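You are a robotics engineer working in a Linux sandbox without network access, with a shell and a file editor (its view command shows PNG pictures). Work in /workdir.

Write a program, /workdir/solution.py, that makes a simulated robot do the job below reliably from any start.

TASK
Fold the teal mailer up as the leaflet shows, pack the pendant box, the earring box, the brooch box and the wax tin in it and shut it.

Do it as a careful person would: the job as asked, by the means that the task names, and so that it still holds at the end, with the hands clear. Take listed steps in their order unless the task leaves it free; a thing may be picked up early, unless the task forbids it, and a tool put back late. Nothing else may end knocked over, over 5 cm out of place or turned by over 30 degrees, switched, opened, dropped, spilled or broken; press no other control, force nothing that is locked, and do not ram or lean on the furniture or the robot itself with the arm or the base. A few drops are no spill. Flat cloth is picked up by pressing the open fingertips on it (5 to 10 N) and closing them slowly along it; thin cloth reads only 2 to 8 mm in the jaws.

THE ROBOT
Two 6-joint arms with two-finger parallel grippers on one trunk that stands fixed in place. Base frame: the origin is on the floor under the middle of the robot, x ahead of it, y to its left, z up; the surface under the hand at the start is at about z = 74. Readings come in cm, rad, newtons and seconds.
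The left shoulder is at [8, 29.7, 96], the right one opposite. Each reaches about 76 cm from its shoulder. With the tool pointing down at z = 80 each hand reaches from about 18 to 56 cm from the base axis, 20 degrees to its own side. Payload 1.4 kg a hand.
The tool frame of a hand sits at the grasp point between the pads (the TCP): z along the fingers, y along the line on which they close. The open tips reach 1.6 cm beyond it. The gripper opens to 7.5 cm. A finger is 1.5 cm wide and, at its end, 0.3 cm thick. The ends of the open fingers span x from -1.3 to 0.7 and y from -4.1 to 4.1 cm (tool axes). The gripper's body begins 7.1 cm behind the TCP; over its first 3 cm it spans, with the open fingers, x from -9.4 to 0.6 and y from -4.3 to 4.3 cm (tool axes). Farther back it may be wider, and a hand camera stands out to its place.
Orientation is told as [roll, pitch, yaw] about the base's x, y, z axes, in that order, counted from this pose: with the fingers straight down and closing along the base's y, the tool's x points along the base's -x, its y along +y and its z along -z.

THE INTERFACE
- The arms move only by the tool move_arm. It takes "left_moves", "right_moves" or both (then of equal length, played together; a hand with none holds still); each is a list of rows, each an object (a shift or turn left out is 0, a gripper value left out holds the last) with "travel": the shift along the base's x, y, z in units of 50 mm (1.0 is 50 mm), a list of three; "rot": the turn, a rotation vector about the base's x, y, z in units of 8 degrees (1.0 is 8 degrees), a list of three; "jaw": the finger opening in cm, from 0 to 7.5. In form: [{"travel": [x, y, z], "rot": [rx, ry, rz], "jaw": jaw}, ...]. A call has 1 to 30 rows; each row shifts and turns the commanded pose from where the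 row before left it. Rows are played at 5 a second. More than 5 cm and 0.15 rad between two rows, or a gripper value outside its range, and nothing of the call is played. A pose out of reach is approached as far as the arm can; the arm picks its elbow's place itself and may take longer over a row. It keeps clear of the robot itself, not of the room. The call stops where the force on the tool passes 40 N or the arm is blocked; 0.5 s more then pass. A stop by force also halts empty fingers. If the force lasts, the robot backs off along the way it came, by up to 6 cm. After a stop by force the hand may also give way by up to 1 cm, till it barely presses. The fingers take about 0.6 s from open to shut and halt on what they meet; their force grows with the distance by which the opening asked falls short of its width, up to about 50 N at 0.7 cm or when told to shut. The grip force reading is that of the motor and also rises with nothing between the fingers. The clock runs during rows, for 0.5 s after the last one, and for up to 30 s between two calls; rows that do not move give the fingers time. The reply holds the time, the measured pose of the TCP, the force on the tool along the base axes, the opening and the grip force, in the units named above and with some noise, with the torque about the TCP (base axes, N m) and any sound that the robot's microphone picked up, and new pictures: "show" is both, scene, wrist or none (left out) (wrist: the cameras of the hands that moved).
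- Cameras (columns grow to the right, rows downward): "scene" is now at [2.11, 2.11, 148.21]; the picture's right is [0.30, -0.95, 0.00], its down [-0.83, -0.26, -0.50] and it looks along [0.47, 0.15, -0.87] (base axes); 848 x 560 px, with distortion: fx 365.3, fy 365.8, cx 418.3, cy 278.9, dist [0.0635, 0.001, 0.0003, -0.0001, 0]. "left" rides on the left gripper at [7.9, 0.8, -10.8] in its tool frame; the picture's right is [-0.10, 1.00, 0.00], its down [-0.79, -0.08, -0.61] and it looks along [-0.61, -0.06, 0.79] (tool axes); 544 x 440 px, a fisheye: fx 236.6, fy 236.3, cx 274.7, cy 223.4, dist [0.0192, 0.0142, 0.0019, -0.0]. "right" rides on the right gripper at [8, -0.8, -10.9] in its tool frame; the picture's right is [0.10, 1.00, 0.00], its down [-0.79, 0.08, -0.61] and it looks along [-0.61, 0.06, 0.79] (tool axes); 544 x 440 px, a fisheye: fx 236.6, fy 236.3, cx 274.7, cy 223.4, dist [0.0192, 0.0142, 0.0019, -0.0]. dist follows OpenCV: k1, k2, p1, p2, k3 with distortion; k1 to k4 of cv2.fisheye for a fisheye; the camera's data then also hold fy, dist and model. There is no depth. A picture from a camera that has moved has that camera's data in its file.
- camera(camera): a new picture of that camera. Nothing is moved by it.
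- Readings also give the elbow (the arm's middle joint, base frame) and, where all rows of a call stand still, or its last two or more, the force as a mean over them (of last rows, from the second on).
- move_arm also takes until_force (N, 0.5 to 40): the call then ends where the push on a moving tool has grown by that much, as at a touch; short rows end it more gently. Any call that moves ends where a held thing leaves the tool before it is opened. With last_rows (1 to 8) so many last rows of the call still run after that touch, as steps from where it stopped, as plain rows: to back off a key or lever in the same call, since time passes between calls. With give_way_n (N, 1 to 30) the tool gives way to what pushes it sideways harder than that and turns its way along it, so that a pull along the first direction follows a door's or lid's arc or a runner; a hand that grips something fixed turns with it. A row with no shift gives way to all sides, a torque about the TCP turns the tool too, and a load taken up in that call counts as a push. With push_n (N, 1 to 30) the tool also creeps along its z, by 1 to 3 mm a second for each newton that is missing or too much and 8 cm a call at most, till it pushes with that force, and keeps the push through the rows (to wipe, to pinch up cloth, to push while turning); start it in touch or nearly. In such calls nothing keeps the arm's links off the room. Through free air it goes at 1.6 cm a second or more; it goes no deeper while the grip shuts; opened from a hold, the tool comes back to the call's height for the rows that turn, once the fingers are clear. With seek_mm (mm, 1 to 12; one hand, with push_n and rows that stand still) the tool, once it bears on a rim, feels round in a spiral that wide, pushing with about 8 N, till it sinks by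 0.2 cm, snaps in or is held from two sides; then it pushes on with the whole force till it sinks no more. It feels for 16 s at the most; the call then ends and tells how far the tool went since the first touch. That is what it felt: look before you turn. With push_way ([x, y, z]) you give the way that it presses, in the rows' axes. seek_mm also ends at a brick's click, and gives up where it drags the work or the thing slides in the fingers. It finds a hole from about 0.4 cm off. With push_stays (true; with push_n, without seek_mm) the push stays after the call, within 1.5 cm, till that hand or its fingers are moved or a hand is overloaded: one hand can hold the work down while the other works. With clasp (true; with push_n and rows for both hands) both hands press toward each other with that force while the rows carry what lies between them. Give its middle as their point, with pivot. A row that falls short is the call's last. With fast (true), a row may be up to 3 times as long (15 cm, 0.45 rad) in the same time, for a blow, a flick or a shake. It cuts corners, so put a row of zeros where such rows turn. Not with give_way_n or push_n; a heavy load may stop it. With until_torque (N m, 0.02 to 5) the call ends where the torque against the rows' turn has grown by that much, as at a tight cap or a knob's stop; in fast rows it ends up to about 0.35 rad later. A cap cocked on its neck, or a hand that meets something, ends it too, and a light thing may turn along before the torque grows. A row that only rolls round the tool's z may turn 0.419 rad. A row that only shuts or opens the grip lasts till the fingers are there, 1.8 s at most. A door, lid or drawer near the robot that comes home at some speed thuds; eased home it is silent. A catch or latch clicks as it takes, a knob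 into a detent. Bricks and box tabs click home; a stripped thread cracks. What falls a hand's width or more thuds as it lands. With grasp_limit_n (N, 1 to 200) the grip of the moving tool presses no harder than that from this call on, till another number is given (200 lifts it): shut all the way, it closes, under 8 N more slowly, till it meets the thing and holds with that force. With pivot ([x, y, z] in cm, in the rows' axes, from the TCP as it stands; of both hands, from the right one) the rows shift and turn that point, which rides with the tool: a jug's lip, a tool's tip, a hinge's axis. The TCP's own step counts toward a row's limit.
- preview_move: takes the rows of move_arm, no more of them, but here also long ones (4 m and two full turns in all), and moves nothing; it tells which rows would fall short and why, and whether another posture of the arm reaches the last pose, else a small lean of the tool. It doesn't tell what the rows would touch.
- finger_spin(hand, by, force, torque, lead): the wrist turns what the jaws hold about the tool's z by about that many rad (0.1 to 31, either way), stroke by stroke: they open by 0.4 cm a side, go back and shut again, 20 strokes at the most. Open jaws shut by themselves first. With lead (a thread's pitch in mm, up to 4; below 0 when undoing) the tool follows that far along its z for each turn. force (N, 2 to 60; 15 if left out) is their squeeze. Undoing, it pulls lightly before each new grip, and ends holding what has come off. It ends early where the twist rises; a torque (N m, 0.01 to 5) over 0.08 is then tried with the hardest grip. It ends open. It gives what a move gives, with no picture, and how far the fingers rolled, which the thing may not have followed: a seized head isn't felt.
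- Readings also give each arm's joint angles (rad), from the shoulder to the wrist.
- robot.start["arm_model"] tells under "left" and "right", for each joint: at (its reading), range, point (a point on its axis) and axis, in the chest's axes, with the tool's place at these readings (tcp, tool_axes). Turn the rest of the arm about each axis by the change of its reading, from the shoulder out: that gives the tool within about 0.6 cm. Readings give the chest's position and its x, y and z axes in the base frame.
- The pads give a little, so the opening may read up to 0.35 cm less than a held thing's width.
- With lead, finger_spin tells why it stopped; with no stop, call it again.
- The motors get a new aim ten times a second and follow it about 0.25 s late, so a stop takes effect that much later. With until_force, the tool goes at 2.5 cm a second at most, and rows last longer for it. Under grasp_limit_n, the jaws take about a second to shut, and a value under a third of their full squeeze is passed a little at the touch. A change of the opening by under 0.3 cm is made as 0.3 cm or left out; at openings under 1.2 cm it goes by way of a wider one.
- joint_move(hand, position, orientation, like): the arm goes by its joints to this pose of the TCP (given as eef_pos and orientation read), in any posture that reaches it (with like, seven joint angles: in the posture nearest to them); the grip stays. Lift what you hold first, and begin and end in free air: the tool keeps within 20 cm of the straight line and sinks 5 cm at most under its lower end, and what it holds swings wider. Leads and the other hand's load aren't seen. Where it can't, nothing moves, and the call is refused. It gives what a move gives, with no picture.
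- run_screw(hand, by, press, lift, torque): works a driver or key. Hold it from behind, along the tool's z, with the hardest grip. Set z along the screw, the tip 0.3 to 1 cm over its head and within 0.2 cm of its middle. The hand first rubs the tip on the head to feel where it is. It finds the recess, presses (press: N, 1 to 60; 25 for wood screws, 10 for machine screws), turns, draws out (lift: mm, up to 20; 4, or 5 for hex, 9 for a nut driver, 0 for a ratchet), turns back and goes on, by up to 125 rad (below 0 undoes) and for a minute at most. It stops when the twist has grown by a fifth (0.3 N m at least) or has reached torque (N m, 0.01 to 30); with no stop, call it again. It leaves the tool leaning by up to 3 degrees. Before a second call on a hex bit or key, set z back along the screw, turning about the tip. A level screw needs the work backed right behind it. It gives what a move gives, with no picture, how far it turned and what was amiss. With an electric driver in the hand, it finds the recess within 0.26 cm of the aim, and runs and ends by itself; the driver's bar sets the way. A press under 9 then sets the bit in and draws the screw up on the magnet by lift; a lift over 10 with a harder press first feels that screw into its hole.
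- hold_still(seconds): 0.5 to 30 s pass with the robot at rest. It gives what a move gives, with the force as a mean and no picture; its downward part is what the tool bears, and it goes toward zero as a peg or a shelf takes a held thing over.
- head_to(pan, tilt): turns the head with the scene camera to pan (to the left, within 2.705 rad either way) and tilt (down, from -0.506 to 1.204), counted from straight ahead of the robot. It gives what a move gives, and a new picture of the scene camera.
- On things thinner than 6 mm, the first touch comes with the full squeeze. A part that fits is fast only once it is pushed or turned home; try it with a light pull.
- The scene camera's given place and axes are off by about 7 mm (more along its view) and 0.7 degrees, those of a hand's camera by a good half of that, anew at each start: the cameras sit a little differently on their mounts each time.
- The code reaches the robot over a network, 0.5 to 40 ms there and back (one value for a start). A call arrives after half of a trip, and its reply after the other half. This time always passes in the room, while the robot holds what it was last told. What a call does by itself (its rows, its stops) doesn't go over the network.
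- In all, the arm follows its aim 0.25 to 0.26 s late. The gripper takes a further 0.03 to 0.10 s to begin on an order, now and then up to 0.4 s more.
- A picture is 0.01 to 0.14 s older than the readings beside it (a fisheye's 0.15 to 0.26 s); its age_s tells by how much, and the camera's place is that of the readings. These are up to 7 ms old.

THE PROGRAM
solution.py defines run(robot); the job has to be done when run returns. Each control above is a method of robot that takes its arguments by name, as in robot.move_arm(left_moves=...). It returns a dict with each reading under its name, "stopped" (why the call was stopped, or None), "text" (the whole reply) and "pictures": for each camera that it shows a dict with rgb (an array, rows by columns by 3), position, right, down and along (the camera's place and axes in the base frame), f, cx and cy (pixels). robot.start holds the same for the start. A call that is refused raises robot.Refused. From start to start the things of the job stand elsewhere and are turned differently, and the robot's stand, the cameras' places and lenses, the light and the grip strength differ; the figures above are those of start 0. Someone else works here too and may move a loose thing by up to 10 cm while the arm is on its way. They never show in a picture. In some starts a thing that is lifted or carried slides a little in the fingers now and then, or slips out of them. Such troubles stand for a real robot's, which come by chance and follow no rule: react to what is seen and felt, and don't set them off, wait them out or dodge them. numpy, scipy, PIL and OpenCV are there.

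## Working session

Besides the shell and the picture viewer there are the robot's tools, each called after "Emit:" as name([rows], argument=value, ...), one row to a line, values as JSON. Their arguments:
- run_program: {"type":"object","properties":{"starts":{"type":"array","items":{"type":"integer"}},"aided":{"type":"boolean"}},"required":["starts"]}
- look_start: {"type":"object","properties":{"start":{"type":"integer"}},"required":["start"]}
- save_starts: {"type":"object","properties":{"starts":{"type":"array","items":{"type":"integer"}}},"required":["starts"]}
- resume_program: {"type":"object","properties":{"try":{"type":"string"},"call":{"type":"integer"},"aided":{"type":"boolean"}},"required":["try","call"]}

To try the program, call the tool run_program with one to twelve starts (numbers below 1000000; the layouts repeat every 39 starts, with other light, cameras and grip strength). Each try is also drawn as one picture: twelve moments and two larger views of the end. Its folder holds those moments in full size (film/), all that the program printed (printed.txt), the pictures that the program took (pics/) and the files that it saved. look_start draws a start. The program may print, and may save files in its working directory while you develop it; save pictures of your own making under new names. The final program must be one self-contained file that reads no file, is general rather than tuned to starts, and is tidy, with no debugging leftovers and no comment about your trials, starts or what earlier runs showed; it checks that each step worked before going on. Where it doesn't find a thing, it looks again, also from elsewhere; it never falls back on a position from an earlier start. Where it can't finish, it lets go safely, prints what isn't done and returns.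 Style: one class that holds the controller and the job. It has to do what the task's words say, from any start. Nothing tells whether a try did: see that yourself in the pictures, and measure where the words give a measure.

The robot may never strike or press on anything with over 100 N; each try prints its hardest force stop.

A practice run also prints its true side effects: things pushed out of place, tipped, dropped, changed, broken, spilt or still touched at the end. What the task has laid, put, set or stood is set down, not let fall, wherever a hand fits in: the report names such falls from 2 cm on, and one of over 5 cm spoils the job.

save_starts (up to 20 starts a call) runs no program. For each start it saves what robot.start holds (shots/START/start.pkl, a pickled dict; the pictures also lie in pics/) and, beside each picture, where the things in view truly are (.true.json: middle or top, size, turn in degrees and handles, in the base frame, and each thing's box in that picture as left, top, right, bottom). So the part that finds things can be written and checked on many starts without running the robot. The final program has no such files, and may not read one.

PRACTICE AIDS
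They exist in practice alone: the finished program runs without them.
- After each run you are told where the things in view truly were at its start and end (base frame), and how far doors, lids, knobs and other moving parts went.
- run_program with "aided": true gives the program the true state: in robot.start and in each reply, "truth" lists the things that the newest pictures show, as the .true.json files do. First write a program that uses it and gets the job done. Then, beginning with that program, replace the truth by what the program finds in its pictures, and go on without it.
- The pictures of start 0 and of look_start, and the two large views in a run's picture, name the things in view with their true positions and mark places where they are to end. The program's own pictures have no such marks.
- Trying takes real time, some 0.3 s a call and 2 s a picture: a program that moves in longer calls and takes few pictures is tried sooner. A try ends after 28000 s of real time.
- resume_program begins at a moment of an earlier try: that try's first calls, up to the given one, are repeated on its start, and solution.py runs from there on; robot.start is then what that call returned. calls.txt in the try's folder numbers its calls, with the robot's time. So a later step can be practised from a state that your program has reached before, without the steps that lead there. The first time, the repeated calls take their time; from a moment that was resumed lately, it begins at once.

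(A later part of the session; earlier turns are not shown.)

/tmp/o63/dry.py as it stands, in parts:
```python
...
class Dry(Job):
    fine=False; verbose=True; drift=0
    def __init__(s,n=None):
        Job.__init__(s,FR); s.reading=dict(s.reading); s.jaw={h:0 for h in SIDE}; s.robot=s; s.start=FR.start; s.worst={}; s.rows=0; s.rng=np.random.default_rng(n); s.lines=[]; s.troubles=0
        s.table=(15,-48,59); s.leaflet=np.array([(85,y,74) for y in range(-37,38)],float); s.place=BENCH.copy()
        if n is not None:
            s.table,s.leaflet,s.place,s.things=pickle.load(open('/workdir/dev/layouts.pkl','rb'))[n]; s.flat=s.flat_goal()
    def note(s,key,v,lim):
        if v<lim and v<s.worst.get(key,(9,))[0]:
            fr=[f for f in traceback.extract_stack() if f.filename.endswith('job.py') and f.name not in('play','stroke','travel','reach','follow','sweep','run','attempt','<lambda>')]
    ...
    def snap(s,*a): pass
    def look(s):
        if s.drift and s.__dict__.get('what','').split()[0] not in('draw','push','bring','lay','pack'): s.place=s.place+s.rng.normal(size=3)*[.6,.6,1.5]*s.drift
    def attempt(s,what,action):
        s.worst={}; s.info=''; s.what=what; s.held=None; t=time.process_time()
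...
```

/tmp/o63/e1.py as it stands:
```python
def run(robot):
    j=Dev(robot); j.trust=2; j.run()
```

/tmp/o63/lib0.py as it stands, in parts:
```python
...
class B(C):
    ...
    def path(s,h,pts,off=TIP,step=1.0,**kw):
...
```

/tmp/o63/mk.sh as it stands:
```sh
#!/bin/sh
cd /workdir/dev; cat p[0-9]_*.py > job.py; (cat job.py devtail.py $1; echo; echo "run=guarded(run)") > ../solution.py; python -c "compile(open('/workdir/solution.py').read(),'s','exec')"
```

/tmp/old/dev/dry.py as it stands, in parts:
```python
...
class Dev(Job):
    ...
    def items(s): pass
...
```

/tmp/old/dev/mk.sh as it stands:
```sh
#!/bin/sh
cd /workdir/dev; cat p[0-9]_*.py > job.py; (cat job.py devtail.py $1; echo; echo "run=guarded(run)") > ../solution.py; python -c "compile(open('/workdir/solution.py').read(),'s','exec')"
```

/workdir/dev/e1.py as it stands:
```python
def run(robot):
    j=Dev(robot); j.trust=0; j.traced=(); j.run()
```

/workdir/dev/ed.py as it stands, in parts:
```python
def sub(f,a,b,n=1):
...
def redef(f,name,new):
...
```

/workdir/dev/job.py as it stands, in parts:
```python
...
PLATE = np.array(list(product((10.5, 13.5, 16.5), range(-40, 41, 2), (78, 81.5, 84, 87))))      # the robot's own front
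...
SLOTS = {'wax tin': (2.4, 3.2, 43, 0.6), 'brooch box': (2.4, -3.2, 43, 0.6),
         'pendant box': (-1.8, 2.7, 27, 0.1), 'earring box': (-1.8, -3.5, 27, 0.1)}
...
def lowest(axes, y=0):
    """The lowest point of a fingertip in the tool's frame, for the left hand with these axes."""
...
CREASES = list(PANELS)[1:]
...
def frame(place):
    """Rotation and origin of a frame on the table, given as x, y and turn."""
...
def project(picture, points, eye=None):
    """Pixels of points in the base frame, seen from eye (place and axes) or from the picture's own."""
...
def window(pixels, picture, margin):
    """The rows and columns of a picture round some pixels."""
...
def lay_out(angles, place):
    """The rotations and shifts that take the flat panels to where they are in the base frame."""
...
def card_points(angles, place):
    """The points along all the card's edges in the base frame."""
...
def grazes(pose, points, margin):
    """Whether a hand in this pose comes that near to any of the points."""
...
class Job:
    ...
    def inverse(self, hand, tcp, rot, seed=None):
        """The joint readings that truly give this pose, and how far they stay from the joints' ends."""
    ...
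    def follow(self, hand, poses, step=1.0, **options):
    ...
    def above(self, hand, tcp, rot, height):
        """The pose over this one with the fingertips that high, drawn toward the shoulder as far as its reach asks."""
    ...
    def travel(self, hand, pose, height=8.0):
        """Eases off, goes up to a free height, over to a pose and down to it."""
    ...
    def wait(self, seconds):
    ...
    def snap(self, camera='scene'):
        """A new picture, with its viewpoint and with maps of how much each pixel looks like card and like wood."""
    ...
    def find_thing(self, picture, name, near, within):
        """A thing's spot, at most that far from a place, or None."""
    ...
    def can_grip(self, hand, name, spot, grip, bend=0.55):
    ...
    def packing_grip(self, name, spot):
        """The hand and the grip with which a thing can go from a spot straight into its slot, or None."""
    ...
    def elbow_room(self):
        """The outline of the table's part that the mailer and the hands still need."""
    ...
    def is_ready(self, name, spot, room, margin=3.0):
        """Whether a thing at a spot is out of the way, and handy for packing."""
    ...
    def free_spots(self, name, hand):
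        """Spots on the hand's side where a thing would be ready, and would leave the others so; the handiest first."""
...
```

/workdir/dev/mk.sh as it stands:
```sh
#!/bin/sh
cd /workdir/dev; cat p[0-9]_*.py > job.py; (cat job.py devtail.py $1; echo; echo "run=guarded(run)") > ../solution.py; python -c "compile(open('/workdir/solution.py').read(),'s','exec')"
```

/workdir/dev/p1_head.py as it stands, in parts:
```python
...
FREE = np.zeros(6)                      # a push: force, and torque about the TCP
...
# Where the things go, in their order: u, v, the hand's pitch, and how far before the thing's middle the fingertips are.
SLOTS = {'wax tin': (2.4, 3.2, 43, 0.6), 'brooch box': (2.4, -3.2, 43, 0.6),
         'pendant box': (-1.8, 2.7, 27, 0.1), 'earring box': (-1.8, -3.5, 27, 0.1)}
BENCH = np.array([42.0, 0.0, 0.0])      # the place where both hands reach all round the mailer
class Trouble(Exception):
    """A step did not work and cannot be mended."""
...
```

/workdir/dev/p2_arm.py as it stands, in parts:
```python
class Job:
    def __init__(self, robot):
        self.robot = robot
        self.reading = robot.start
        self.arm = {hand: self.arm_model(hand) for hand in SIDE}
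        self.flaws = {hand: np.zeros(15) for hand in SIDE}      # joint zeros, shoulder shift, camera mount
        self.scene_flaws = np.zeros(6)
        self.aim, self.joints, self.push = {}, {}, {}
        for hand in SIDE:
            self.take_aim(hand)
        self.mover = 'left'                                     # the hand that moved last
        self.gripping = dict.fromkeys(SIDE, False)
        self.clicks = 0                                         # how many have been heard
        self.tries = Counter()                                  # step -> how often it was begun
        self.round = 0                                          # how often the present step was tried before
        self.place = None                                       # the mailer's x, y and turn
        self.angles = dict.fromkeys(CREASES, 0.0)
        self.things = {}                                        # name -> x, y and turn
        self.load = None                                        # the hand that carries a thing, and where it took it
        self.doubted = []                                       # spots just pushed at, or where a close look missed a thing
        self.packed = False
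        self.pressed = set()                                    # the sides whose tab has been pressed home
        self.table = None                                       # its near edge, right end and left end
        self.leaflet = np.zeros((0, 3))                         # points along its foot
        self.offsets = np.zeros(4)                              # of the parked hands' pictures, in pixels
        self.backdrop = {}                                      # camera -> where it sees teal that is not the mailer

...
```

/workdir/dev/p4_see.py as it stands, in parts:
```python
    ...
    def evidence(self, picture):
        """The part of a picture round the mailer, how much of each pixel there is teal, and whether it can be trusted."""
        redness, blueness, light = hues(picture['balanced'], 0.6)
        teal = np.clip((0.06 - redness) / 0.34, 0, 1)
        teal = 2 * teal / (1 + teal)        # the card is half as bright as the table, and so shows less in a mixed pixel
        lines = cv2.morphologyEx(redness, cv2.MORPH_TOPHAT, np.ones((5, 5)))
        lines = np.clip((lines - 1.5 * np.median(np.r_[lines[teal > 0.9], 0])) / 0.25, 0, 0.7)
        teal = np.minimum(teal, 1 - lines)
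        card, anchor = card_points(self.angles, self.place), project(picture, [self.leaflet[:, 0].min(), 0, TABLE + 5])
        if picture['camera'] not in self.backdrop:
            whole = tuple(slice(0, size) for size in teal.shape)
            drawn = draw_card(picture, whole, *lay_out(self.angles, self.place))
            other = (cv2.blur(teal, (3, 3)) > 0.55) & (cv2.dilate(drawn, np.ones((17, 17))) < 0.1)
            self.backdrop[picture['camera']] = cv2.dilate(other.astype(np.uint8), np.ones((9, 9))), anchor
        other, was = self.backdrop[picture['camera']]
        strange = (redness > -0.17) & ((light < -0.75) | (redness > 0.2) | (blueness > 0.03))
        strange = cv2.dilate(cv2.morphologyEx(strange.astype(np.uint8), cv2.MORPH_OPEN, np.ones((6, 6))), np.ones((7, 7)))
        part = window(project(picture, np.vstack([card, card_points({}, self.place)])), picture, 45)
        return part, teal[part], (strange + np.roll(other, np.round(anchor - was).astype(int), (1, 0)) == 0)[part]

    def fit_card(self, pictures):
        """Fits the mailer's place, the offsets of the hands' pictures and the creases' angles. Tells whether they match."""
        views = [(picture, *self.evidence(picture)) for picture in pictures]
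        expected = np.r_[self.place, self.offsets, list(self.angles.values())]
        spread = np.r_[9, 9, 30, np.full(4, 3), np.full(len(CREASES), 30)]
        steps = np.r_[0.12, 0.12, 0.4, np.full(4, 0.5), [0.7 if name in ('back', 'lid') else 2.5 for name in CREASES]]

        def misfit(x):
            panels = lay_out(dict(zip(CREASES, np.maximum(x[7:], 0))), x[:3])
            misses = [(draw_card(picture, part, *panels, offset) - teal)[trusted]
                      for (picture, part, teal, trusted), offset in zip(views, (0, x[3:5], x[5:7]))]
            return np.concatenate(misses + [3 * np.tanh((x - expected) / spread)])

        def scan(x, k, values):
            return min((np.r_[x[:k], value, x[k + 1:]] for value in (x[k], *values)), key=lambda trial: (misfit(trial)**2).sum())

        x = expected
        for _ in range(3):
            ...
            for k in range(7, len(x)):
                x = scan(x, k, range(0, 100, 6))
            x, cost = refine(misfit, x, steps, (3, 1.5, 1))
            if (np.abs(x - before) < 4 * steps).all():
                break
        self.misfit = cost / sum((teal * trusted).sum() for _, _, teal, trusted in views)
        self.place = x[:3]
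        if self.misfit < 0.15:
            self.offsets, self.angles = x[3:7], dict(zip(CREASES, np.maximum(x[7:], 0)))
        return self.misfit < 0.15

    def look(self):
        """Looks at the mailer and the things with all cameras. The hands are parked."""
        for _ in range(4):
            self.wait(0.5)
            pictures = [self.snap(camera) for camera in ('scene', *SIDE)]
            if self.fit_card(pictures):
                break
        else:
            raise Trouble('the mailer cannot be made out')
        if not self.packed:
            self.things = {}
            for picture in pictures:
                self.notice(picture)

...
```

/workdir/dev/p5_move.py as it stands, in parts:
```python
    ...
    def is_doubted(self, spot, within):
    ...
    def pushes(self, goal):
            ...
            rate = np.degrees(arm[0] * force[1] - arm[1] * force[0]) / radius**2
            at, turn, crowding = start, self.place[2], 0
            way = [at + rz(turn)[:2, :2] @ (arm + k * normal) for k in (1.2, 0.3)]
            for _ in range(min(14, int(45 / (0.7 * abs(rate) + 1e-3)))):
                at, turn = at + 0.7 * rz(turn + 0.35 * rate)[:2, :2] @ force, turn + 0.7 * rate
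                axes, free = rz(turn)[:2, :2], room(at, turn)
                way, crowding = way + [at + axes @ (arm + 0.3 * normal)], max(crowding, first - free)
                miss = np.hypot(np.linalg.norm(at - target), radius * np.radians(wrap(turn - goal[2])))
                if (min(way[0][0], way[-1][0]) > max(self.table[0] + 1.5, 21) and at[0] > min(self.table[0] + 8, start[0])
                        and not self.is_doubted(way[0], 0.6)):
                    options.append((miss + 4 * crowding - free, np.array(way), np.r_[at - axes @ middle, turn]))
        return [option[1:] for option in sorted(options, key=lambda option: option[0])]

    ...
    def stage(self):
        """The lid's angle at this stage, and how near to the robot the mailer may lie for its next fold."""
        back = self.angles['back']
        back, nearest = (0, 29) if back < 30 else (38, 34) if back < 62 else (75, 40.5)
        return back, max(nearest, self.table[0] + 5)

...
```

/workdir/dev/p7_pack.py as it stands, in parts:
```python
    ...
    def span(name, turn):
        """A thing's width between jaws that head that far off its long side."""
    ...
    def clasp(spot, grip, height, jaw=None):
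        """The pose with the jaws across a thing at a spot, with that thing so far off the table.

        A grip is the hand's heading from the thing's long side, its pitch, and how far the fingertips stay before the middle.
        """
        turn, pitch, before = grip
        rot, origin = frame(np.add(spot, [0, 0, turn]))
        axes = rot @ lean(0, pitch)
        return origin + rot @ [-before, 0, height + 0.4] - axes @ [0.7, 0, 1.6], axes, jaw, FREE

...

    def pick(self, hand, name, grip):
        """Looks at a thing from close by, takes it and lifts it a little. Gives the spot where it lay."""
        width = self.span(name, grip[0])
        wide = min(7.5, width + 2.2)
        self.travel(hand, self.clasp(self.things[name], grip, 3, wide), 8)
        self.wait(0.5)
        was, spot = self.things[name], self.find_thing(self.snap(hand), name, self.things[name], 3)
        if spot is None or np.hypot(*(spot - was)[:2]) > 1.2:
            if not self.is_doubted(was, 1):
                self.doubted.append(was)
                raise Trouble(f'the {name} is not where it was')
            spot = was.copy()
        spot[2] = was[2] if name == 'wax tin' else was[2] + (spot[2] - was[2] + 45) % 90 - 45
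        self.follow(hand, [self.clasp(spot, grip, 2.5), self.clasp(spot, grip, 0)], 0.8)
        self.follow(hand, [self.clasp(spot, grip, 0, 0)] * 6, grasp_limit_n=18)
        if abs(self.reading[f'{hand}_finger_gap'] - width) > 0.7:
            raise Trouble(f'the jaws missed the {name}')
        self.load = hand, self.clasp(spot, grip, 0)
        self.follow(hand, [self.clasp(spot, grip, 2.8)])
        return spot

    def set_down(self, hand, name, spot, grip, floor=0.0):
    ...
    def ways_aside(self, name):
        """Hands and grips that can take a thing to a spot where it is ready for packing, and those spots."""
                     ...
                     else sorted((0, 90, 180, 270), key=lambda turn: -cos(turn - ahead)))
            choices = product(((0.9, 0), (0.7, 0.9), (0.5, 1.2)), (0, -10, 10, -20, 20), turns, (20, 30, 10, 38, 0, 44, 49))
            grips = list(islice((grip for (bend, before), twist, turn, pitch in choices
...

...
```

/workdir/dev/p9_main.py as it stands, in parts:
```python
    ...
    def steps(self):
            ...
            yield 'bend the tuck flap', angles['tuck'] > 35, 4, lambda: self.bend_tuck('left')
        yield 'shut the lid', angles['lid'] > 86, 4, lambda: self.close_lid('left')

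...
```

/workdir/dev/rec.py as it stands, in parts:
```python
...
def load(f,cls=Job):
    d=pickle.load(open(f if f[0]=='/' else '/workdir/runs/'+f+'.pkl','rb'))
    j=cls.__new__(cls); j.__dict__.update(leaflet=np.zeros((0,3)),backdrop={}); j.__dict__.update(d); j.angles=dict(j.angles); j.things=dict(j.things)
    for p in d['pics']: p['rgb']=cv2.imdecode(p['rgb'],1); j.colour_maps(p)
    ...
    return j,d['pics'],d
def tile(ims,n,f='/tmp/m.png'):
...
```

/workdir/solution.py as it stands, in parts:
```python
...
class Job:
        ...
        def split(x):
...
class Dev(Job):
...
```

View /tmp/m.png

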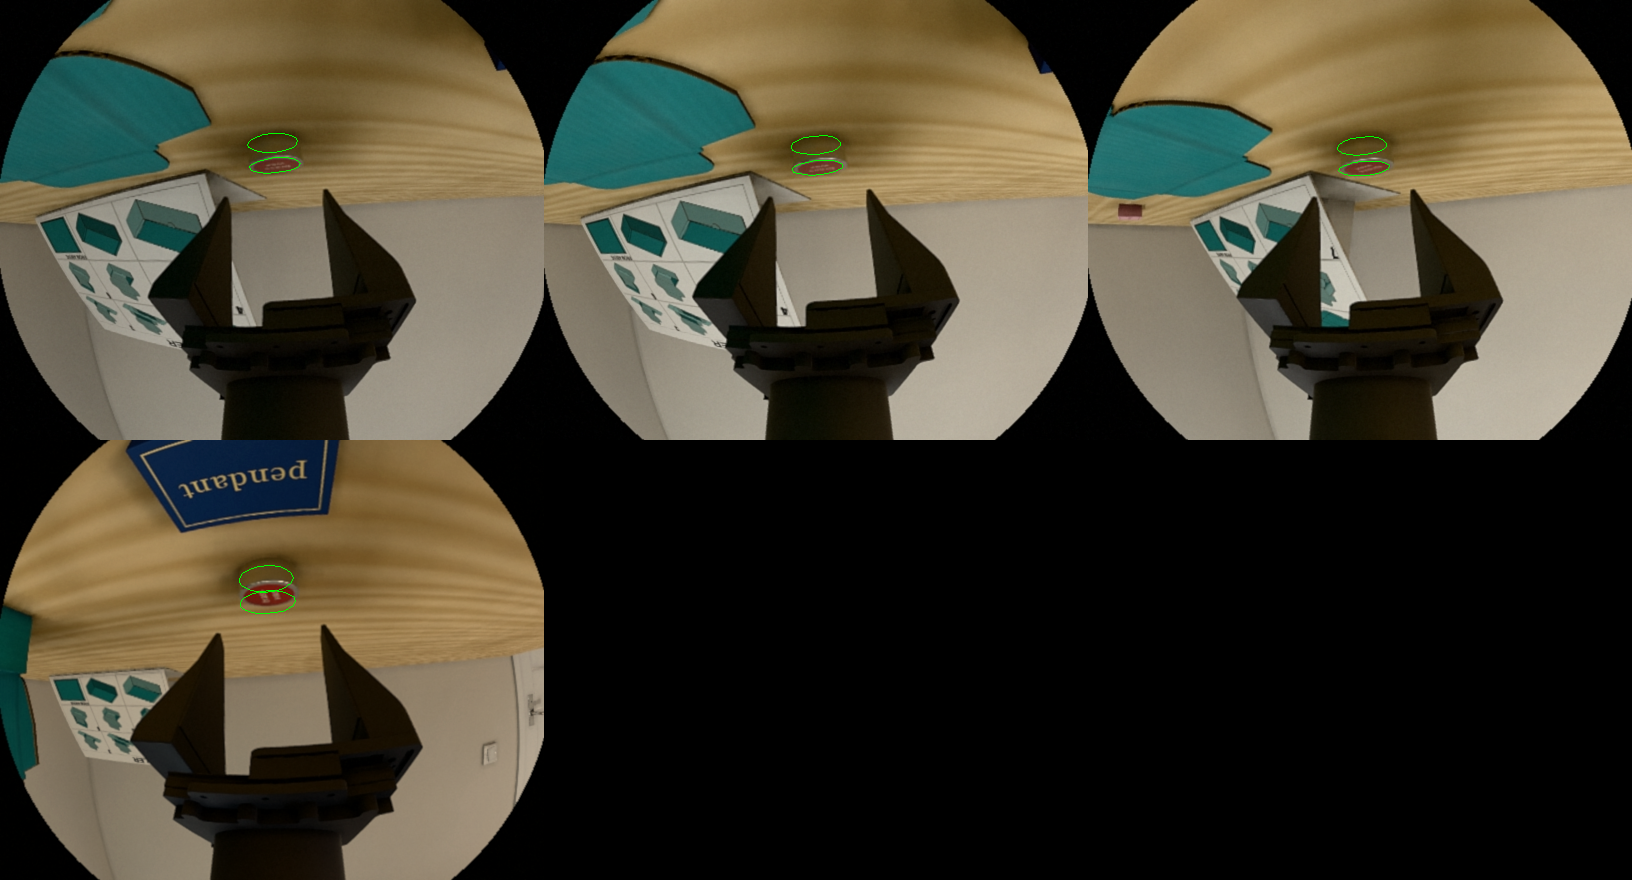

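```bash
cd /workdir/dev; grep -E "wrist|TROUBLE" ../runs/067_start17/log.txt ../runs/067_start34/log.txt | cut -c19-130; cat > /tmp/a.py <<'E'
import sys; sys.path.insert(0,'/workdir/dev')
from rec import *
for r in ('067_start17','067_start34','067_start4','065_start1','065_start10','064_start33'):
    d=pickle.load(open(f'/workdir/runs/{r}/rec00.pkl','rb')); s=pickle.load(open(f'/workdir/runs/{r}/s00.pkl','rb'))
    print(r,'place',d['got'][0].round(1),'off',s['off'].round(2),'scene flaws',d['scene_flaws'].round(2),'shoulder',d['flaws']['left'][6:9].round(2),d['flaws']['right'][6:9].round(2))
    print('    ',[(k[:3],d['true_things'][k][:2].round().tolist(),(v-d['true_things'][k])[:2].round(1).tolist()) for k,v in d['got'][2].items() if k in d['true_things']])
E
python /tmp/a.py
```

```text
7/log.txt:  wrist brooch box was [ 33.9 -20.6 106. ] got [ 33.7 -20.6 107.6] true [ 32.9 -20.7 107.5]
7/log.txt:  wrist wax tin was [ 29.2  34.5 133.4] got [29.3 34.5 55.5] true [  29.9   34.4 -175.5]
7/log.txt:  wrist wax tin was [47.9 31.  88.3] got [48.  31.1 57.2] true [ 48.4  30.4 173.5]
7/log.txt:  wrist brooch box was [ 50.2 -35.   90.6] got [ 49.4 -35.1  94.9] true [ 48.6 -35.5  89.5]
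4/log.txt:  wrist brooch box was [ 74.2 -17.2 124.5] got [ 74.  -17.2 129.7] true [ 74.  -17.  120.9]
4/log.txt:  wrist pendant box was [58.3  4.  57.8] got None true [  66.8    8.3 -119.1]
4/log.txt:  TROUBLE the pendant box is not where it was set_aside:1324 > pick:1289
4/log.txt:  wrist pendant box was [67.1  8.3 59.4] got [66.5  9.  66.8] true [  66.8    8.3 -119.1]
4/log.txt:  wrist wax tin was [46.2 11.6 37.8] got [45.9 11.8 69.2] true [ 46.   11.5 161.9]
4/log.txt:  wrist earring box was [ 69.6 -39.   32.6] got [ 69.4 -39.4  31.7] true [ 69.4 -38.9  32.9]
4/log.txt:  wrist wax tin was [ 48.4  30.9 -32.6] got [47.2 31.   4.2] true [  48.2   30.8 -174.1]
4/log.txt:  TROUBLE the wax tin is not where it was pack:1333 > pick:1289
4/log.txt:  wrist wax tin was [48.4 30.9 68.2] got [ 47.1  31.  -28.7] true [  48.2   30.8 -174.1]
4/log.txt:  wrist brooch box was [ 52.3 -39.1  79.8] got [ 52.1 -39.1  82.1] true [ 52.3 -39.   79.9]
067_start17 place [ 28.9  12.  -27. ] off [0.01 0.91 1.54] scene flaws [ 0.32 -0.64 -0.1   0.09 -0.93 -1.61] shoulder [ 0.23 -0.08  0.03] [-0.32  0.12  0.31]
     [('pen', [23.0, 33.0], [-0.7, -0.1]), ('bro', [33.0, -21.0], [1.0, 0.1]), ('ear', [43.0, -28.0], [1.3, 0.3]), ('wax', [30.0, 34.0], [-0.7, 0.1])]
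067_start34 place [ 51.1 -19.2 135.9] off [ 0.15 -0.15 -0.07] scene flaws [-0.19  0.   -0.23 -0.52  0.2   0.94] shoulder [-0.11  0.01  0.03] [ 0.12 -0.03  0.16]
     [('bro', [74.0, -17.0], [0.2, -0.2]), ('pen', [58.0, 4.0], [0.1, -0.1]), ('wax', [46.0, 12.0], [0.1, 0.0]), ('ear', [69.0, -39.0], [0.1, -0.2])]
067_start4 place [48.9 -5.4 -0.9] off [-0.51  0.09  0.06] scene flaws [-0.13  1.54  0.74  0.05  0.31 -0.28] shoulder [ 0.07 -0.26  0.04] [ 0.03  0.23 -0.02]
     [('wax', [72.0, 10.0], [0.2, 0.1]), ('pen', [57.0, 17.0], [0.1, 0.0]), ('bro', [45.0, -30.0], [0.0, 0.0]), ('ear', [68.0, -25.0], [0.1, -0.0])]
065_start1 place [ 38.4   3.7 -11.2] off [0.75 0.45 0.99] scene flaws [ 0.1  -0.95  0.19 -0.15 -0.15 -0.89] shoulder [ 0.1   0.07 -0.05] [-0.21 -0.06  0.25]
     []
065_start10 place [  32.4   10.2 -111.1] off [-1.16  0.3   0.83] scene flaws [ 0.49  0.69 -0.1  -0.15 -1.31 -0.23] shoulder [ 0.19 -0.23 -0.23] [-0.1   0.32 -0.05]
     []Traceback (most recent call last):
  File "/tmp/a.py", line 4, in <module>
    d=pickle.load(open(f'/workdir/runs/{r}/rec00.pkl','rb')); s=pickle.load(open(f'/workdir/runs/{r}/s00.pkl','rb'))
                  ~~~~^^^^^^^^^^^^^^^^^^^^^^^^^^^^^^^^^^^^^
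FileNotFoundError: [Errno 2] No such file or directory: '/workdir/runs/064_start33/rec00.pkl'
```

```bash
cd /workdir/dev; cat ed.py; cat > /tmp/e.py <<'E'
import sys; sys.path.insert(0,'/workdir/dev')
from ed import *
sub('p1_head.py',"""SLOTS = {'wax tin': (2.4, 3.2, 43, 0.6), 'brooch box': (2.4, -3.2, 43, 0.6),
         'pendant box': (-1.8, 2.7, 27, 0.1), 'earring box': (-1.8, -3.5, 27, 0.1)}""",
"""SLOTS = {'pendant box': (2.45, 2.7, 43, 0.6), 'earring box': (2.45, -3.5, 43, 0.6),
         'brooch box': (-1.8, 3.0, 27, 0.1), 'wax tin': (-1.8, -3.3, 27, 0.1)}""")
sub('p5_move.py',"return back, max(nearest, self.table[0] + 5)","return back, max(nearest, min(self.table[0] + 8, 40.6))")
sub('p5_move.py',"max(self.table[0] + 1.5, 21)","max(self.table[0] + 1, 21)")
sub('p7_pack.py',"""            choices = product(((0.9, 0), (0.7, 0.9), (0.5, 1.2)), (0, -10""","""            short = 0.3 if name == 'wax tin' else 1.2       # a round thing is squeezed out of jaws that stay short of its middle
            choices = product(((0.9, 0), (0.7, 0.75 * short), (0.5, short), (0.38, short)), (0, -10""")
redef('p7_pack.py','pick','''    def pick(self, hand, name, grip):
        """Looks at a thing from close by, takes it and lifts it a little."""
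        was, width = self.things[name], self.span(name, grip[0])
        over = self.above(hand, *self.clasp(was, grip, 0)[:2], 8)[0]
        self.travel(hand, (*over[:2], min(7.5, width + 2.2), FREE), 8)
        self.wait(0.5)
        spot = self.find_thing(self.snap(hand), name, was, 3)
        if spot is None or np.hypot(*(spot - was)[:2]) > 1.5:
            if not self.is_doubted(was, 1):
                self.doubted.append(was)
                raise Trouble(f'the {name} is not where it was')
            spot = was.copy()
        spot[2] = was[2] if name == 'wax tin' else was[2] + (spot[2] - was[2] + 45) % 90 - 45
        self.follow(hand, [self.clasp(spot, grip, 3)], 1.5)
        self.follow(hand, [self.clasp(spot, grip, 0)], 0.8)
        self.follow(hand, [self.clasp(spot, grip, 0, 0)] * 6, grasp_limit_n=18)
        if abs(self.reading[f'{hand}_finger_gap'] - width) > 0.7:
            raise Trouble(f'the jaws missed the {name}')
        self.load = hand, self.clasp(spot, grip, 0)
        self.follow(hand, [self.clasp(spot, grip, 2.8)])
''')
E
python /tmp/e.py; ./mk.sh e1.py; cat alldry.py; ls ../runs/061*/ | tr '\n' ' ' | cut -c1-600
```

```text
def sub(f,a,b,n=1):
    s=open(f).read(); assert s.count(a)>=1,(f,a); open(f,'w').write(s.replace(a,b) if n==0 else s.replace(a,b,n))
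def redef(f,name,new):
    "replace a method (or module function) by new text"
    import re
    s=open(f).read(); m=re.search(r'^( *)(@staticmethod\n *)?def '+name+r'\(',s,re.M); ind=m.group(1)
    e=re.search(r'^'+ind+r'(def |@|# ----)|^(def|class) |^[A-Z_]+(, [A-Z_]+)* = ',s[m.end():],re.M); end=m.end()+e.start() if e else len(s)
    tail=s[m.start():end]; gap=tail[len(tail.rstrip('\n')):]
    open(f,'w').write(s[:m.start()]+(new.strip('\n')+gap if new else '')+s[end:])
import os; os.environ['OMP_NUM_THREADS']=os.environ['OPENBLAS_NUM_THREADS']='1'
from dry import *
import io,contextlib,multiprocessing as mp
FINE=int(sys.argv[1]); STOP=sys.argv[2]
def one(n):
    j=Dry(n); j.verbose=False; j.fine=FINE; f=io.StringIO(); att=j.attempt
    def attempt(what,action):
        if STOP in what: raise Trouble('stop here')
        att(what,action)
    j.attempt=attempt
    with contextlib.redirect_stdout(f):
        try: j.park('left'); j.park('right'); j.run()
        except Exception as e: print('CRASH',traceback.format_exc()[-400:])
    open(f'/tmp/dry{n}.txt','w').write('\n'.join(l for l,_ in j.lines))
    end=f.getvalue().strip(); T=j.tries; seen=[]
    for l,b in j.lines:
        if b and l not in seen: seen.append(l)
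    return f"{n}: aside {T['lay the things ready']} push {T['push the mailer into place']} {'' if 'stop here' in end or 'is folded' in end else end}"+''.join('\n    '+l[:200] for l in seen[:4])
if __name__=='__main__':
    with mp.Pool(2) as p:
        for r in p.imap(one,[int(a) for a in sys.argv[3:]] or range(39)): print(r,flush=True)
calls.txt film film.png packed.pkl pics printed.txt shut.pkl solution.py tuck.pkl wings.pkl 
```

```bash
cd /workdir/dev; cat > /tmp/e.py <<'E'
import sys; sys.path.insert(0,'/workdir/dev')
from ed import *
sub('p2_arm.py',"""        self.packed = False
""","""        self.boxed = self.packed = False                        # all four walls stand; all the things are in
""")
sub('p4_see.py',"""        part = window(project(picture, np.vstack([card, card_points({}, self.place)])), picture, 45)
""","""        if self.boxed:
            rot, origin = frame(self.place)
            contents = project(picture, np.array(list(product((-4.5, 4.8), (-7, 7), (0, 2.3)))) @ rot.T + origin)
            cv2.fillConvexPoly(strange, cv2.convexHull(contents.astype(np.int32)), 1)
        part = window(project(picture, np.vstack([card, card_points({}, self.place)])), picture, 45)
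""")
sub('p4_see.py',"""        expected = np.r_[self.place, self.offsets, list(self.angles.values())]
        spread = np.r_[9, 9, 30, np.full(4, 3), np.full(len(CREASES), 30)]
        steps = np.r_[0.12, 0.12, 0.4, np.full(4, 0.5), [0.7 if name in ('back', 'lid') else 2.5 for name in CREASES]]

        def misfit(x):
            panels = lay_out(dict(zip(CREASES, np.maximum(x[7:], 0))), x[:3])
""","""        loose = ('back', 'lid', 'tuck', 'left wing', 'right wing') if self.boxed else CREASES
        expected = np.r_[self.place, self.offsets, [self.angles[name] for name in loose]]
        spread = np.r_[9, 9, 30, np.full(4, 3), np.full(len(loose), 30)]
        steps = np.r_[0.12, 0.12, 0.4, np.full(4, 0.5), [0.7 if name in ('back', 'lid') else 2.5 for name in loose]]

        def angles(x):
            return self.angles | dict(zip(loose, np.maximum(x[7:], 0)))

        def misfit(x):
            panels = lay_out(angles(x), x[:3])
""")
sub('p4_see.py',"self.offsets, self.angles = x[3:7], dict(zip(CREASES, np.maximum(x[7:], 0)))","self.offsets, self.angles = x[3:7], angles(x)")
sub('p9_main.py',"""        if not self.packed:
            for name in SLOTS:""","""        self.boxed = True
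        if not self.packed:
            for name in SLOTS:""")
sub('p9_main.py',"angles['lid'] > 86, 4","angles['back'] + angles['lid'] > 175, 4")
sub('rec.py',"leaflet=np.zeros((0,3)),backdrop={})","leaflet=np.zeros((0,3)),backdrop={},boxed=False)")
E
python /tmp/e.py; ./mk.sh e1.py; time python alldry.py 0 'xxx' 4 17 34 0 9 37; grep -B1 -A3 "press the right" ../runs/067_start17/log.txt | cut -c1-150; cat e2.py
```

```text
4: aside 4 push 1 
17: aside 4 push 6 
34: aside 4 push 7 
0: aside 2 push 4 
9: aside 4 push 2 
37: aside 4 push 1 
   [382] t931 P[41.9  0.   2.8] err [0.5 0.4 0.2] | LfrontE=85? RfrontE=89 RbackE=89 Router=90 Ltop=92 Rtop=81 Linner=87 Rinner=98 | BAD Rtop 93/81, L
26 press the right tab home
   [390] t949 P[41.9  0.   2.8] err [0.6 0.4 0.2] | LfrontE=88? Rtop=94 Rinner=85 | BAD Linner 94/87, Rinner 91/85, pend [-0.7 -0.1 -0.4], earr [1.4 0
27 pack the wax tin
  wrist wax tin was [47.9 31.  88.3] got [48.  31.1 57.2] true [ 48.4  30.4 173.5]
def run(robot):
    j=Dev(robot,'065_start1/s08'); j.trust=2; j.traced=('raise the front','lift'); j.stop_at='crease'; j.run()
real	0m28.802s
user	0m54.533s
sys	0m0.110s
```

```bash
cd /workdir/dev; cat > e2.py <<'E'
def run(robot):
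    import glob
    t=robot.start['t']
    for f in sorted(glob.glob('/workdir/runs/0[67]*/s[0-9][0-9].pkl'))[::-1]:
        if f.split('/')[3][:3]>='067':
            r=pickle.load(open(f,'rb'))['reading']
            if abs(r['t']-t)<8 and np.abs(np.subtract(r['left_eef_pos']+r['right_eef_pos'],robot.start['left_eef_pos']+robot.start['right_eef_pos'])).max()<.05: break
    else: print('no state',t); return
    print(f,r['t'],t)
    j=Dev(robot,f[14:-4]); j.trust=0; j.traced=(); j.run()
E
cat > mkr.sh <<'E'
#!/bin/bash
# ./mkr.sh 067_start17/s26 [extra python]
cat > e2.py <<EOF
def run(robot):
    j=Dev(robot,'$1'); j.trust=0; j.traced=(); ${2:-pass}; j.run()
EOF
./mk.sh e2.py
E
chmod +x mkr.sh; ./mkr.sh 067_start17/s26; tail -3 ../solution.py
```

```text
    j=Dev(robot,'067_start17/s26'); j.trust=0; j.traced=(); pass; j.run()

run=guarded(run)
```

Emit:
resume_program(try="067_start17", call=390, aided=true)

```text
start 17: the program ran to its end; ended at 998 s after 35 calls; force stops 0; side effects: none; picture: runs/068_start17/film.png
truly, at the start (base frame, cm): teal mailer middle [28.9, 11.1, 74.1], turned -119.0 degrees; pendant box middle [22.5, 32.1, 74.9], turned 115.0 degrees; teal mailer inside top [29.2, 10.9, 74.3], turned -119.0 degrees; earring box middle [42.9, -29.2, 74.9], turned -37.0 degrees; brooch box middle [32.9, -21.6, 74.9], turned 106.0 degrees; wax tin middle [29.9, 33.5, 74.8], turned -177.0 degrees; teal mailer left inner wall middle [37.2, 26.4, 74.1], turned to -0.0 degrees (shut 90.0, open 0.0); teal mailer left wall top middle [35.8, 23.8, 74.1], turned to -0.0 degrees (shut 90.0, open 0.0); teal mailer left outer wall middle [34.4, 21.2, 74.1], turned to -0.0 degrees (shut 90.0, open 0.0); teal mailer left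 front ear middle [27.3, 24.2, 74.1], turned to -0.0 degrees (shut 90.0, open 0.0); teal mailer right back ear middle [30.5, -2.0, 74.1], turned to 0.0 degrees (shut 90.0, open 0.0); teal mailer right wall top middle [22.0, -1.6, 74.1], turned to -0.0 degrees (shut 90.0, open 0.0); teal mailer right outer wall middle [23.4, 1.0, 74.1], turned to -0.0 degrees (shut 90.0, open 0.0); teal mailer right inner wall middle [20.6, -4.1, 74.1], turned to -0.0 degrees (shut 90.0, open 0.0); teal mailer left back ear middle [40.7, 16.9, 74.1], turned to 0.0 degrees (shut 90.0, open 0.0); teal mailer right lid wing middle [37.9, -4.7, 74.1], turned to 0.0 degrees (shut 90.0, open 0.0)
truly, at the end (base frame, cm): teal mailer middle [41.3, -1.3, 74.1], turned -89.0 degrees; pendant box middle [22.5, 32.1, 74.9], turned 115.0 degrees; teal mailer inside top [41.7, -1.3, 74.3], turned -89.0 degrees; earring box middle [42.7, -30.2, 74.9], turned 88.0 degrees; brooch box middle [48.6, -36.4, 74.9], turned 88.0 degrees; wax tin middle [48.4, 29.5, 74.8], turned 172.0 degrees; teal mailer left lid wing middle [45.7, 8.4, 84.5], turned to 13.0 degrees (shut 90.0, open 0.0); teal mailer left wall top middle [41.2, 7.3, 79.4], turned to 92.0 degrees (shut 90.0, open 0.0); teal mailer right lid wing middle [46.6, -10.8, 84.5], turned to 0.0 degrees (shut 90.0, open 0.0); teal mailer right wall top middle [41.5, -9.8, 79.4], turned to 94.4 degrees (shut 90.0, open 0.0); teal mailer left outer wall middle [41.2, 7.6, 76.8], turned to 89.5 degrees (shut 90.0, open 0.0); teal mailer right outer wall middle [41.5, -10.1, 76.8], turned to 89.5 degrees (shut 90.0, open 0.0); teal mailer left inner wall middle [41.2, 6.9, 76.9], turned to 87.2 degrees (shut 90.0, open 0.0); teal mailer right inner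 wall middle [41.5, -9.4, 76.8], turned to 84.8 degrees (shut 90.0, open 0.0); teal mailer tuck flap middle [46.1, -1.2, 91.7], turned to -0.9 degrees (shut 90.0, open 0.0); teal mailer front wall middle [36.2, -1.4, 76.8], turned to 89.3 degrees (shut 90.0, open 0.0)
truly, parts that move: teal mailer left inner wall turns from 90 (shut) to 0 (open) degrees: -0 at the start, -0 to 110.6 on the way, 87.2 at the end; teal mailer left wall top turns from 90 (shut) to 0 (open) degrees: -0 at the start, -0.2 to 95.6 on the way, 92 at the end; teal mailer left outer wall turns from 90 (shut) to 0 (open) degrees: -0 at the start, -0 to 90.5 on the way, 89.5 at the end; teal mailer left front ear turns from 90 (shut) to 0 (open) degrees: -0 at the start, -10.2 to 139.1 on the way, 89.4 at the end; teal mailer right back ear turns from 90 (shut) to 0 (open) degrees: 0 at the start, -7.8 to 134.4 on the way, 89.4 at the end; teal mailer right wall top turns from 90 (shut) to 0 (open) degrees: -0 at the start, -0.1 to 99.3 on the way, 94.4 at the end; teal mailer right outer wall turns from 90 (shut) to 0 (open) degrees: -0 at the start, -0 to 90.5 on the way, 89.5 at the end; teal mailer right inner wall turns from 90 (shut) to 0 (open) degrees: -0 at the start, -0 to 106 on the way, 84.8 at the end
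While trying to pack the pendant box: no hand gets at the pendant box.
While trying to pack the pendant box: no hand gets at the pendant box.
While trying to pack the pendant box: no hand gets at the pendant box.
While trying to pack the pendant box: no hand gets at the pendant box.
While trying to pack the pendant box: no hand gets at the pendant box.
Not done: pack the pendant box, and all that follows it (5 tries have failed).
```

```bash
cd /workdir/dev; cat /tmp/dry17.txt | head -5; cat > /tmp/a.py <<'E'
import sys; sys.path.insert(0,'/workdir/dev')
from rec import *
d=pickle.load(open('/workdir/runs/067_start17/s26.pkl','rb')); j=Job.__new__(Job); j.__dict__.update(d); j.boxed=True
print(j.things,j.table); room=j.elbow_room()
for n,s in j.things.items(): print(n,j.is_ready(n,s,room),j.packing_grip(n,s))
n='pendant box'
print(list(islice(j.free_spots(n,'left'),6)))
for bend in (.9,.38):
  print([(t,p,tw) for t in (0,90,180,270) for tw in (0,-10,10,-20,20) for p in (20,30,10,38,0,44,49) if j.can_grip('left',n,j.things[n],(t+tw,p,0),bend)])
E
python /tmp/a.py
```

```text
lay the things ready l pend [ 22.  32. 115.] g[170   0   0] -> [ 48.  31. 235.] 
lay the things ready r earr [ 43. -29. -37.] g[ 0 20  0] -> [ 48. -31. 270.] 
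lay the things ready r broo [ 33. -22. 106.] g[270  20   0] -> [ 38. -31.  90.] 
lay the things ready l wax  [  30.   34. -177.] g[185.  10.   0.] -> [  38.   35. -185.] 
push the mailer into place [ 32.    1.6 -26.3]
{'pendant box': array([ 21.77,  32.86, 116.16]), 'brooch box': array([ 50.23, -34.96,  90.15]), 'earring box': array([ 44.28, -27.98, -35.21]), 'wax tin': array([47.89, 31.  , 88.28])} (np.float64(19.0), np.float64(-44.5), np.float64(59.5))
pendant box False None
brooch box True ('right', (-90, 27, 0.1))
earring box False None
wax tin True ('left', (np.float64(-88.28169550549013), 27, 0.1))
[array([52., 39., 90.]), array([44., 39., 90.]), array([40., 27., 90.]), array([40., 35., 90.]), array([48., 41., 90.]), array([42., 39., 90.])]
[]
[]
```

```bash
cd /workdir/dev; cat > /tmp/e.py <<'E'
import sys; sys.path.insert(0,'/workdir/dev')
from ed import *
sub('p7_pack.py',"- axes @ [0.7, 0, 1.6], axes, jaw, FREE","- axes @ lowest(axes), axes, jaw, FREE")
sub('p7_pack.py',"(20, 30, 10, 38, 0, 44, 49))","(20, 30, 10, 38, 0, 44, 49, -10, -20))")
E
python /tmp/e.py; ./mk.sh e1.py; python /tmp/a.py | tail -2; cat > cover.py <<'E'
import os; os.environ['OMP_NUM_THREADS']=os.environ['OPENBLAS_NUM_THREADS']='1'
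from dry import *
import multiprocessing as mp
def one(n):
    out=[]
    for k in range(3):
        j=Dry(n); j.verbose=False; rng=np.random.default_rng(100*n+k); d=np.r_[rng.uniform(-1.2,1.2,2),0]
        j.things={a:b+d for a,b in j.things.items()}; j.place=j.place+d; j.leaflet=j.leaflet+d; j.table=(j.table[0]+d[0],j.table[1]+d[1],j.table[2]+d[1])
        t=time.process_time(); moves=0; worst=0
        while moves<12:
            t1=time.process_time(); room=j.elbow_room(); astray=[a for a,s in j.things.items() if not j.is_ready(a,s,room)]
            m=next((m for a in astray for m in j.ways_aside(a)),None); worst=max(worst,time.process_time()-t1)
            if m is None: break
            j.things[m[0]]=m[3]; moves+=1
        if astray or worst>8 or moves>5: out.append(f'{n} d{d.round(1)} moves {moves} cpu {worst:.0f} left {[(a,j.things[a].round()) for a in astray]}')
    return out
if __name__=='__main__':
    with mp.Pool(2) as p:
        for r in p.imap(one,[int(a) for a in sys.argv[1:]] or range(39)):
            for l in r: print(l,flush=True)
E
time python cover.py
```

```text
[]
[]
13 d[ 1. -1.  0.] moves 2 cpu 2 left [('earring box', array([ 57., -38.,  83.])), ('brooch box', array([ 62., -42., -88.]))]
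13 d[-1.1  0.8  0. ] moves 2 cpu 2 left [('earring box', array([ 55., -36.,  83.])), ('brooch box', array([ 60., -40., -88.]))]
13 d[0.  0.4 0. ] moves 2 cpu 2 left [('earring box', array([ 56., -37.,  83.])), ('brooch box', array([ 61., -41., -88.]))]
16 d[-0.4  1.2  0. ] moves 1 cpu 1 left [('earring box', array([  56.,  -33., -128.])), ('brooch box', array([ 53., -40.,  95.]))]
16 d[-0.7  0.6  0. ] moves 1 cpu 1 left [('earring box', array([  55.,  -33., -128.])), ('brooch box', array([ 53., -41.,  95.]))]
16 d[ 1.2 -0.9  0. ] moves 2 cpu 2 left [('earring box', array([  57.,  -35., -128.])), ('brooch box', array([ 54., -42.,  95.]))]
17 d[-1.   0.6  0. ] moves 3 cpu 2 left [('pendant box', array([ 22.,  33., 115.]))]
34 d[ 0.2 -0.8  0. ] moves 2 cpu 4 left [('earring box', array([ 70., -39.,  33.])), ('brooch box', array([ 74., -18., 121.]))]
34 d[ 1.1 -0.5  0. ] moves 2 cpu 4 left [('earring box', array([ 70., -39.,  33.])), ('brooch box', array([ 75., -17., 121.]))]
34 d[1.  0.6 0. ] moves 2 cpu 4 left [('earring box', array([ 70., -38.,  33.])), ('brooch box', array([ 75., -16., 121.]))]
real	1m15.391s
user	2m16.477s
sys	0m0.077s
```

```bash
cd /workdir/dev; cat > /tmp/a.py <<'E'
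import sys; sys.path.insert(0,'/workdir/dev')
from rec import *
d=pickle.load(open('/workdir/runs/067_start17/s26.pkl','rb')); j=Job.__new__(Job); j.__dict__.update(d); j.boxed=True
n='pendant box'; print(j.arm['left']['range'].T, j.arm['left']['point'])
for t in (0,90,180,270):
  for p in (20,0,-10,-20,-30):
    o=[]
    for h in (0,3):
        pose=j.clasp(j.things[n],(t,p,0),h,j.span(n,t)+2); q,sp=j.inverse('left',*pose[:2])
        o+=[grazes(pose,PLATE,1.2),grazes(pose,PLATE,.4),round(sp,2)]
    print(t,p,*o,q.round(2))
E
python /tmp/a.py; grep -n "def plate" -A8 geo.py
```

```text
[[-2.58 -1.54  0.03 -1.54  0.03 -2.06]
 [ 3.02  2.06  3.05  1.54  3.11  2.06]] [[  6.    30.01  91.9 ]
 [  8.    29.93  95.99]
 [ 13.05  29.74 121.9 ]
 [ 38.26  28.79 121.86]
 [ 42.22  28.65 114.47]
 [ 38.28  28.79 110.93]]
0 20 True True 0.08 True True 0.08 [-0.07 -0.05  2.7   0.61  1.87  1.98]
0 0 True True 0.23 True True 0.28 [-0.46 -0.11  2.78  0.46  1.54  1.57]
0 -10 True True 0.24 True True 0.28 [-0.62 -0.03  2.77  0.42  1.37  1.4 ]
0 -20 True True 0.29 True True 0.32 [-0.8   0.11  2.74  0.41  1.22  1.21]
0 -30 True True 0.38 True True 0.38 [-0.94  0.29  2.67  0.43  1.09  1.03]
90 20 True True -0.82 True True -0.82 [-0.18  0.06  2.61  0.8   1.46 -2.88]
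90 0 True True -0.68 True True -0.68 [-0.05 -0.3   2.91  0.52  1.54 -2.73]
90 -10 True True -0.58 True True -0.58 [ 0.05 -0.48  3.04  0.4   1.62 -2.64]
90 -20 True True -0.4 True True -0.4 [ 0.26 -0.67  3.18  0.34  1.76 -2.46]
90 -30 True True -1.19 True True -0.45 [ 0.59  1.38  3.44 -1.99  1.98 -2.15]
180 20 True True 0.23 True True 0.28 [-0.25 -0.15  2.77  0.44  1.2  -1.35]
180 0 True True 0.32 True False 0.36 [ 0.09 -0.01  2.69  0.44  1.54 -1.02]
180 -10 True False 0.4 True False 0.43 [ 0.21  0.12  2.62  0.49  1.68 -0.89]
180 -20 True False 0.52 True False 0.53 [ 0.32  0.28  2.52  0.57  1.79 -0.76]
180 -30 False False 0.64 False False 0.65 [ 0.41  0.45  2.41  0.67  1.88 -0.63]
270 20 True True 0.11 True True 0.17 [-0.13 -0.29  2.88  0.19  1.64  0.31]
270 0 True True 0.43 True False 0.47 [-0.22  0.09  2.59  0.45  1.54  0.24]
270 -10 True True 0.58 False False 0.61 [-0.24  0.25  2.45  0.6   1.51  0.21]
270 -20 True False 0.75 False False 0.77 [-0.27  0.43  2.29  0.75  1.48  0.18]
270 -30 False False 0.73 False False 0.63 [-0.28  0.61  2.13  0.91  1.47  0.16]
38:def plate(X): return np.hypot(np.maximum(X[:,0]-16.5,0),np.maximum(np.abs(X[:,2]-84.2)-2.8,0)).min()
39-def both(**k):
40-    o={}
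41-    for n,v in k.items():
42-        n=n.replace('_',' ')
43-        if n in PANELS: o[n]=v
44-        else: o['left '+n]=v; o['right '+n]=v
45-    return o
46-def check(L=None,R=None,angles={},lim=1.0,skip=(),tag=''):
```

```bash
cd /workdir/dev; cat > /tmp/b.py <<'E'
import sys; sys.path.insert(0,'/workdir/dev')
from rec import *
j,p,d=load('067_start17/rec00'); tile([p[0]['rgb'],p[1]['rgb']],2)
E
python /tmp/b.py
```

```text
(no output)
```

View /tmp/m.png

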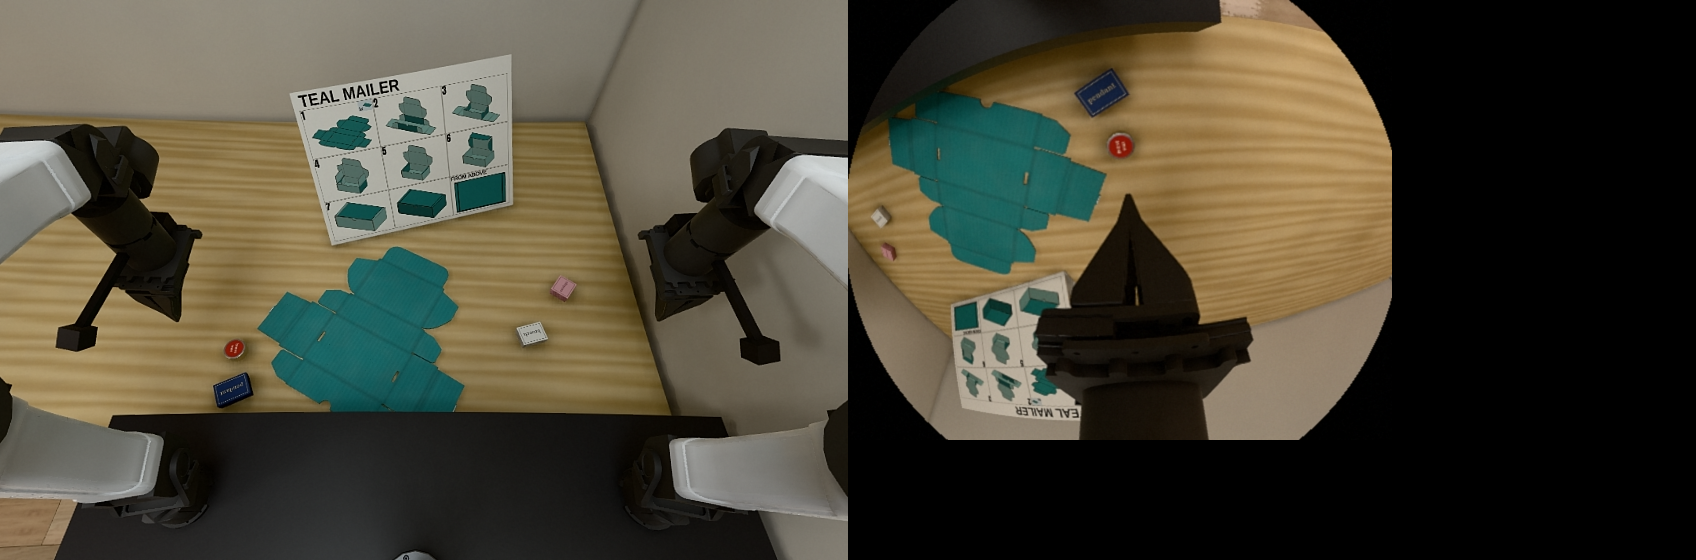

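```bash
cd /workdir/dev; python - <<'E'
from ed import *
sub('p7_pack.py',"49, -10, -20))","49, -15, -30))")
sub('dry.py',"""            s.table,s.leaflet,s.place,s.things=pickle.load(open('/workdir/dev/layouts.pkl','rb'))[n]
""","""            s.table,s.leaflet,s.place,s.things=pickle.load(open('/workdir/dev/layouts.pkl','rb'))[n%39]
            if n>=39:
                d=np.r_[s.rng.uniform(-1.2,1.2,2),0]; s.noisy=True
                s.things={a:b+d for a,b in s.things.items()}; s.place=s.place+d; s.leaflet=s.leaflet+d; s.table=(s.table[0]+d[0],s.table[1]+d[1],s.table[2]+d[1])
""")
sub('dry.py',"""    def look(s):
""","""    def look(s):
        if s.noisy and s.what.startswith('push'): s.place=s.place+s.rng.normal(size=3)*[.5,.5,2.5]
""")
sub('dry.py',"fine=False;","fine=False; noisy=False; what='';")
E
./mk.sh e1.py; python cover.py 17; time python alldry.py 0 'xxx' 13 52 91 16 55 94 17 56 95 34 73 112 151
```

```text
13: aside 4 push 3 
52: aside 4 push 3 
91: aside 4 push 3 
16: aside 4 push 2 
55: aside 4 push 2 
94: aside 3 push 2 
17: aside 4 push 6 
56: aside 4 push 8 
95: aside 4 push 6 
34: aside 4 push 7 
73: aside 4 push 9 
112: aside 4 push 7 
151: aside 4 push 6 
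real	1m14.875s
user	2m20.944s
sys	0m0.088s
```

```bash
cd /workdir/dev; ./mkr.sh 067_start17/s26; (python alldry.py 0 'xxx' $(seq 39 77) > /tmp/all.txt 2>&1 &) 
```

```text
(no output)
```

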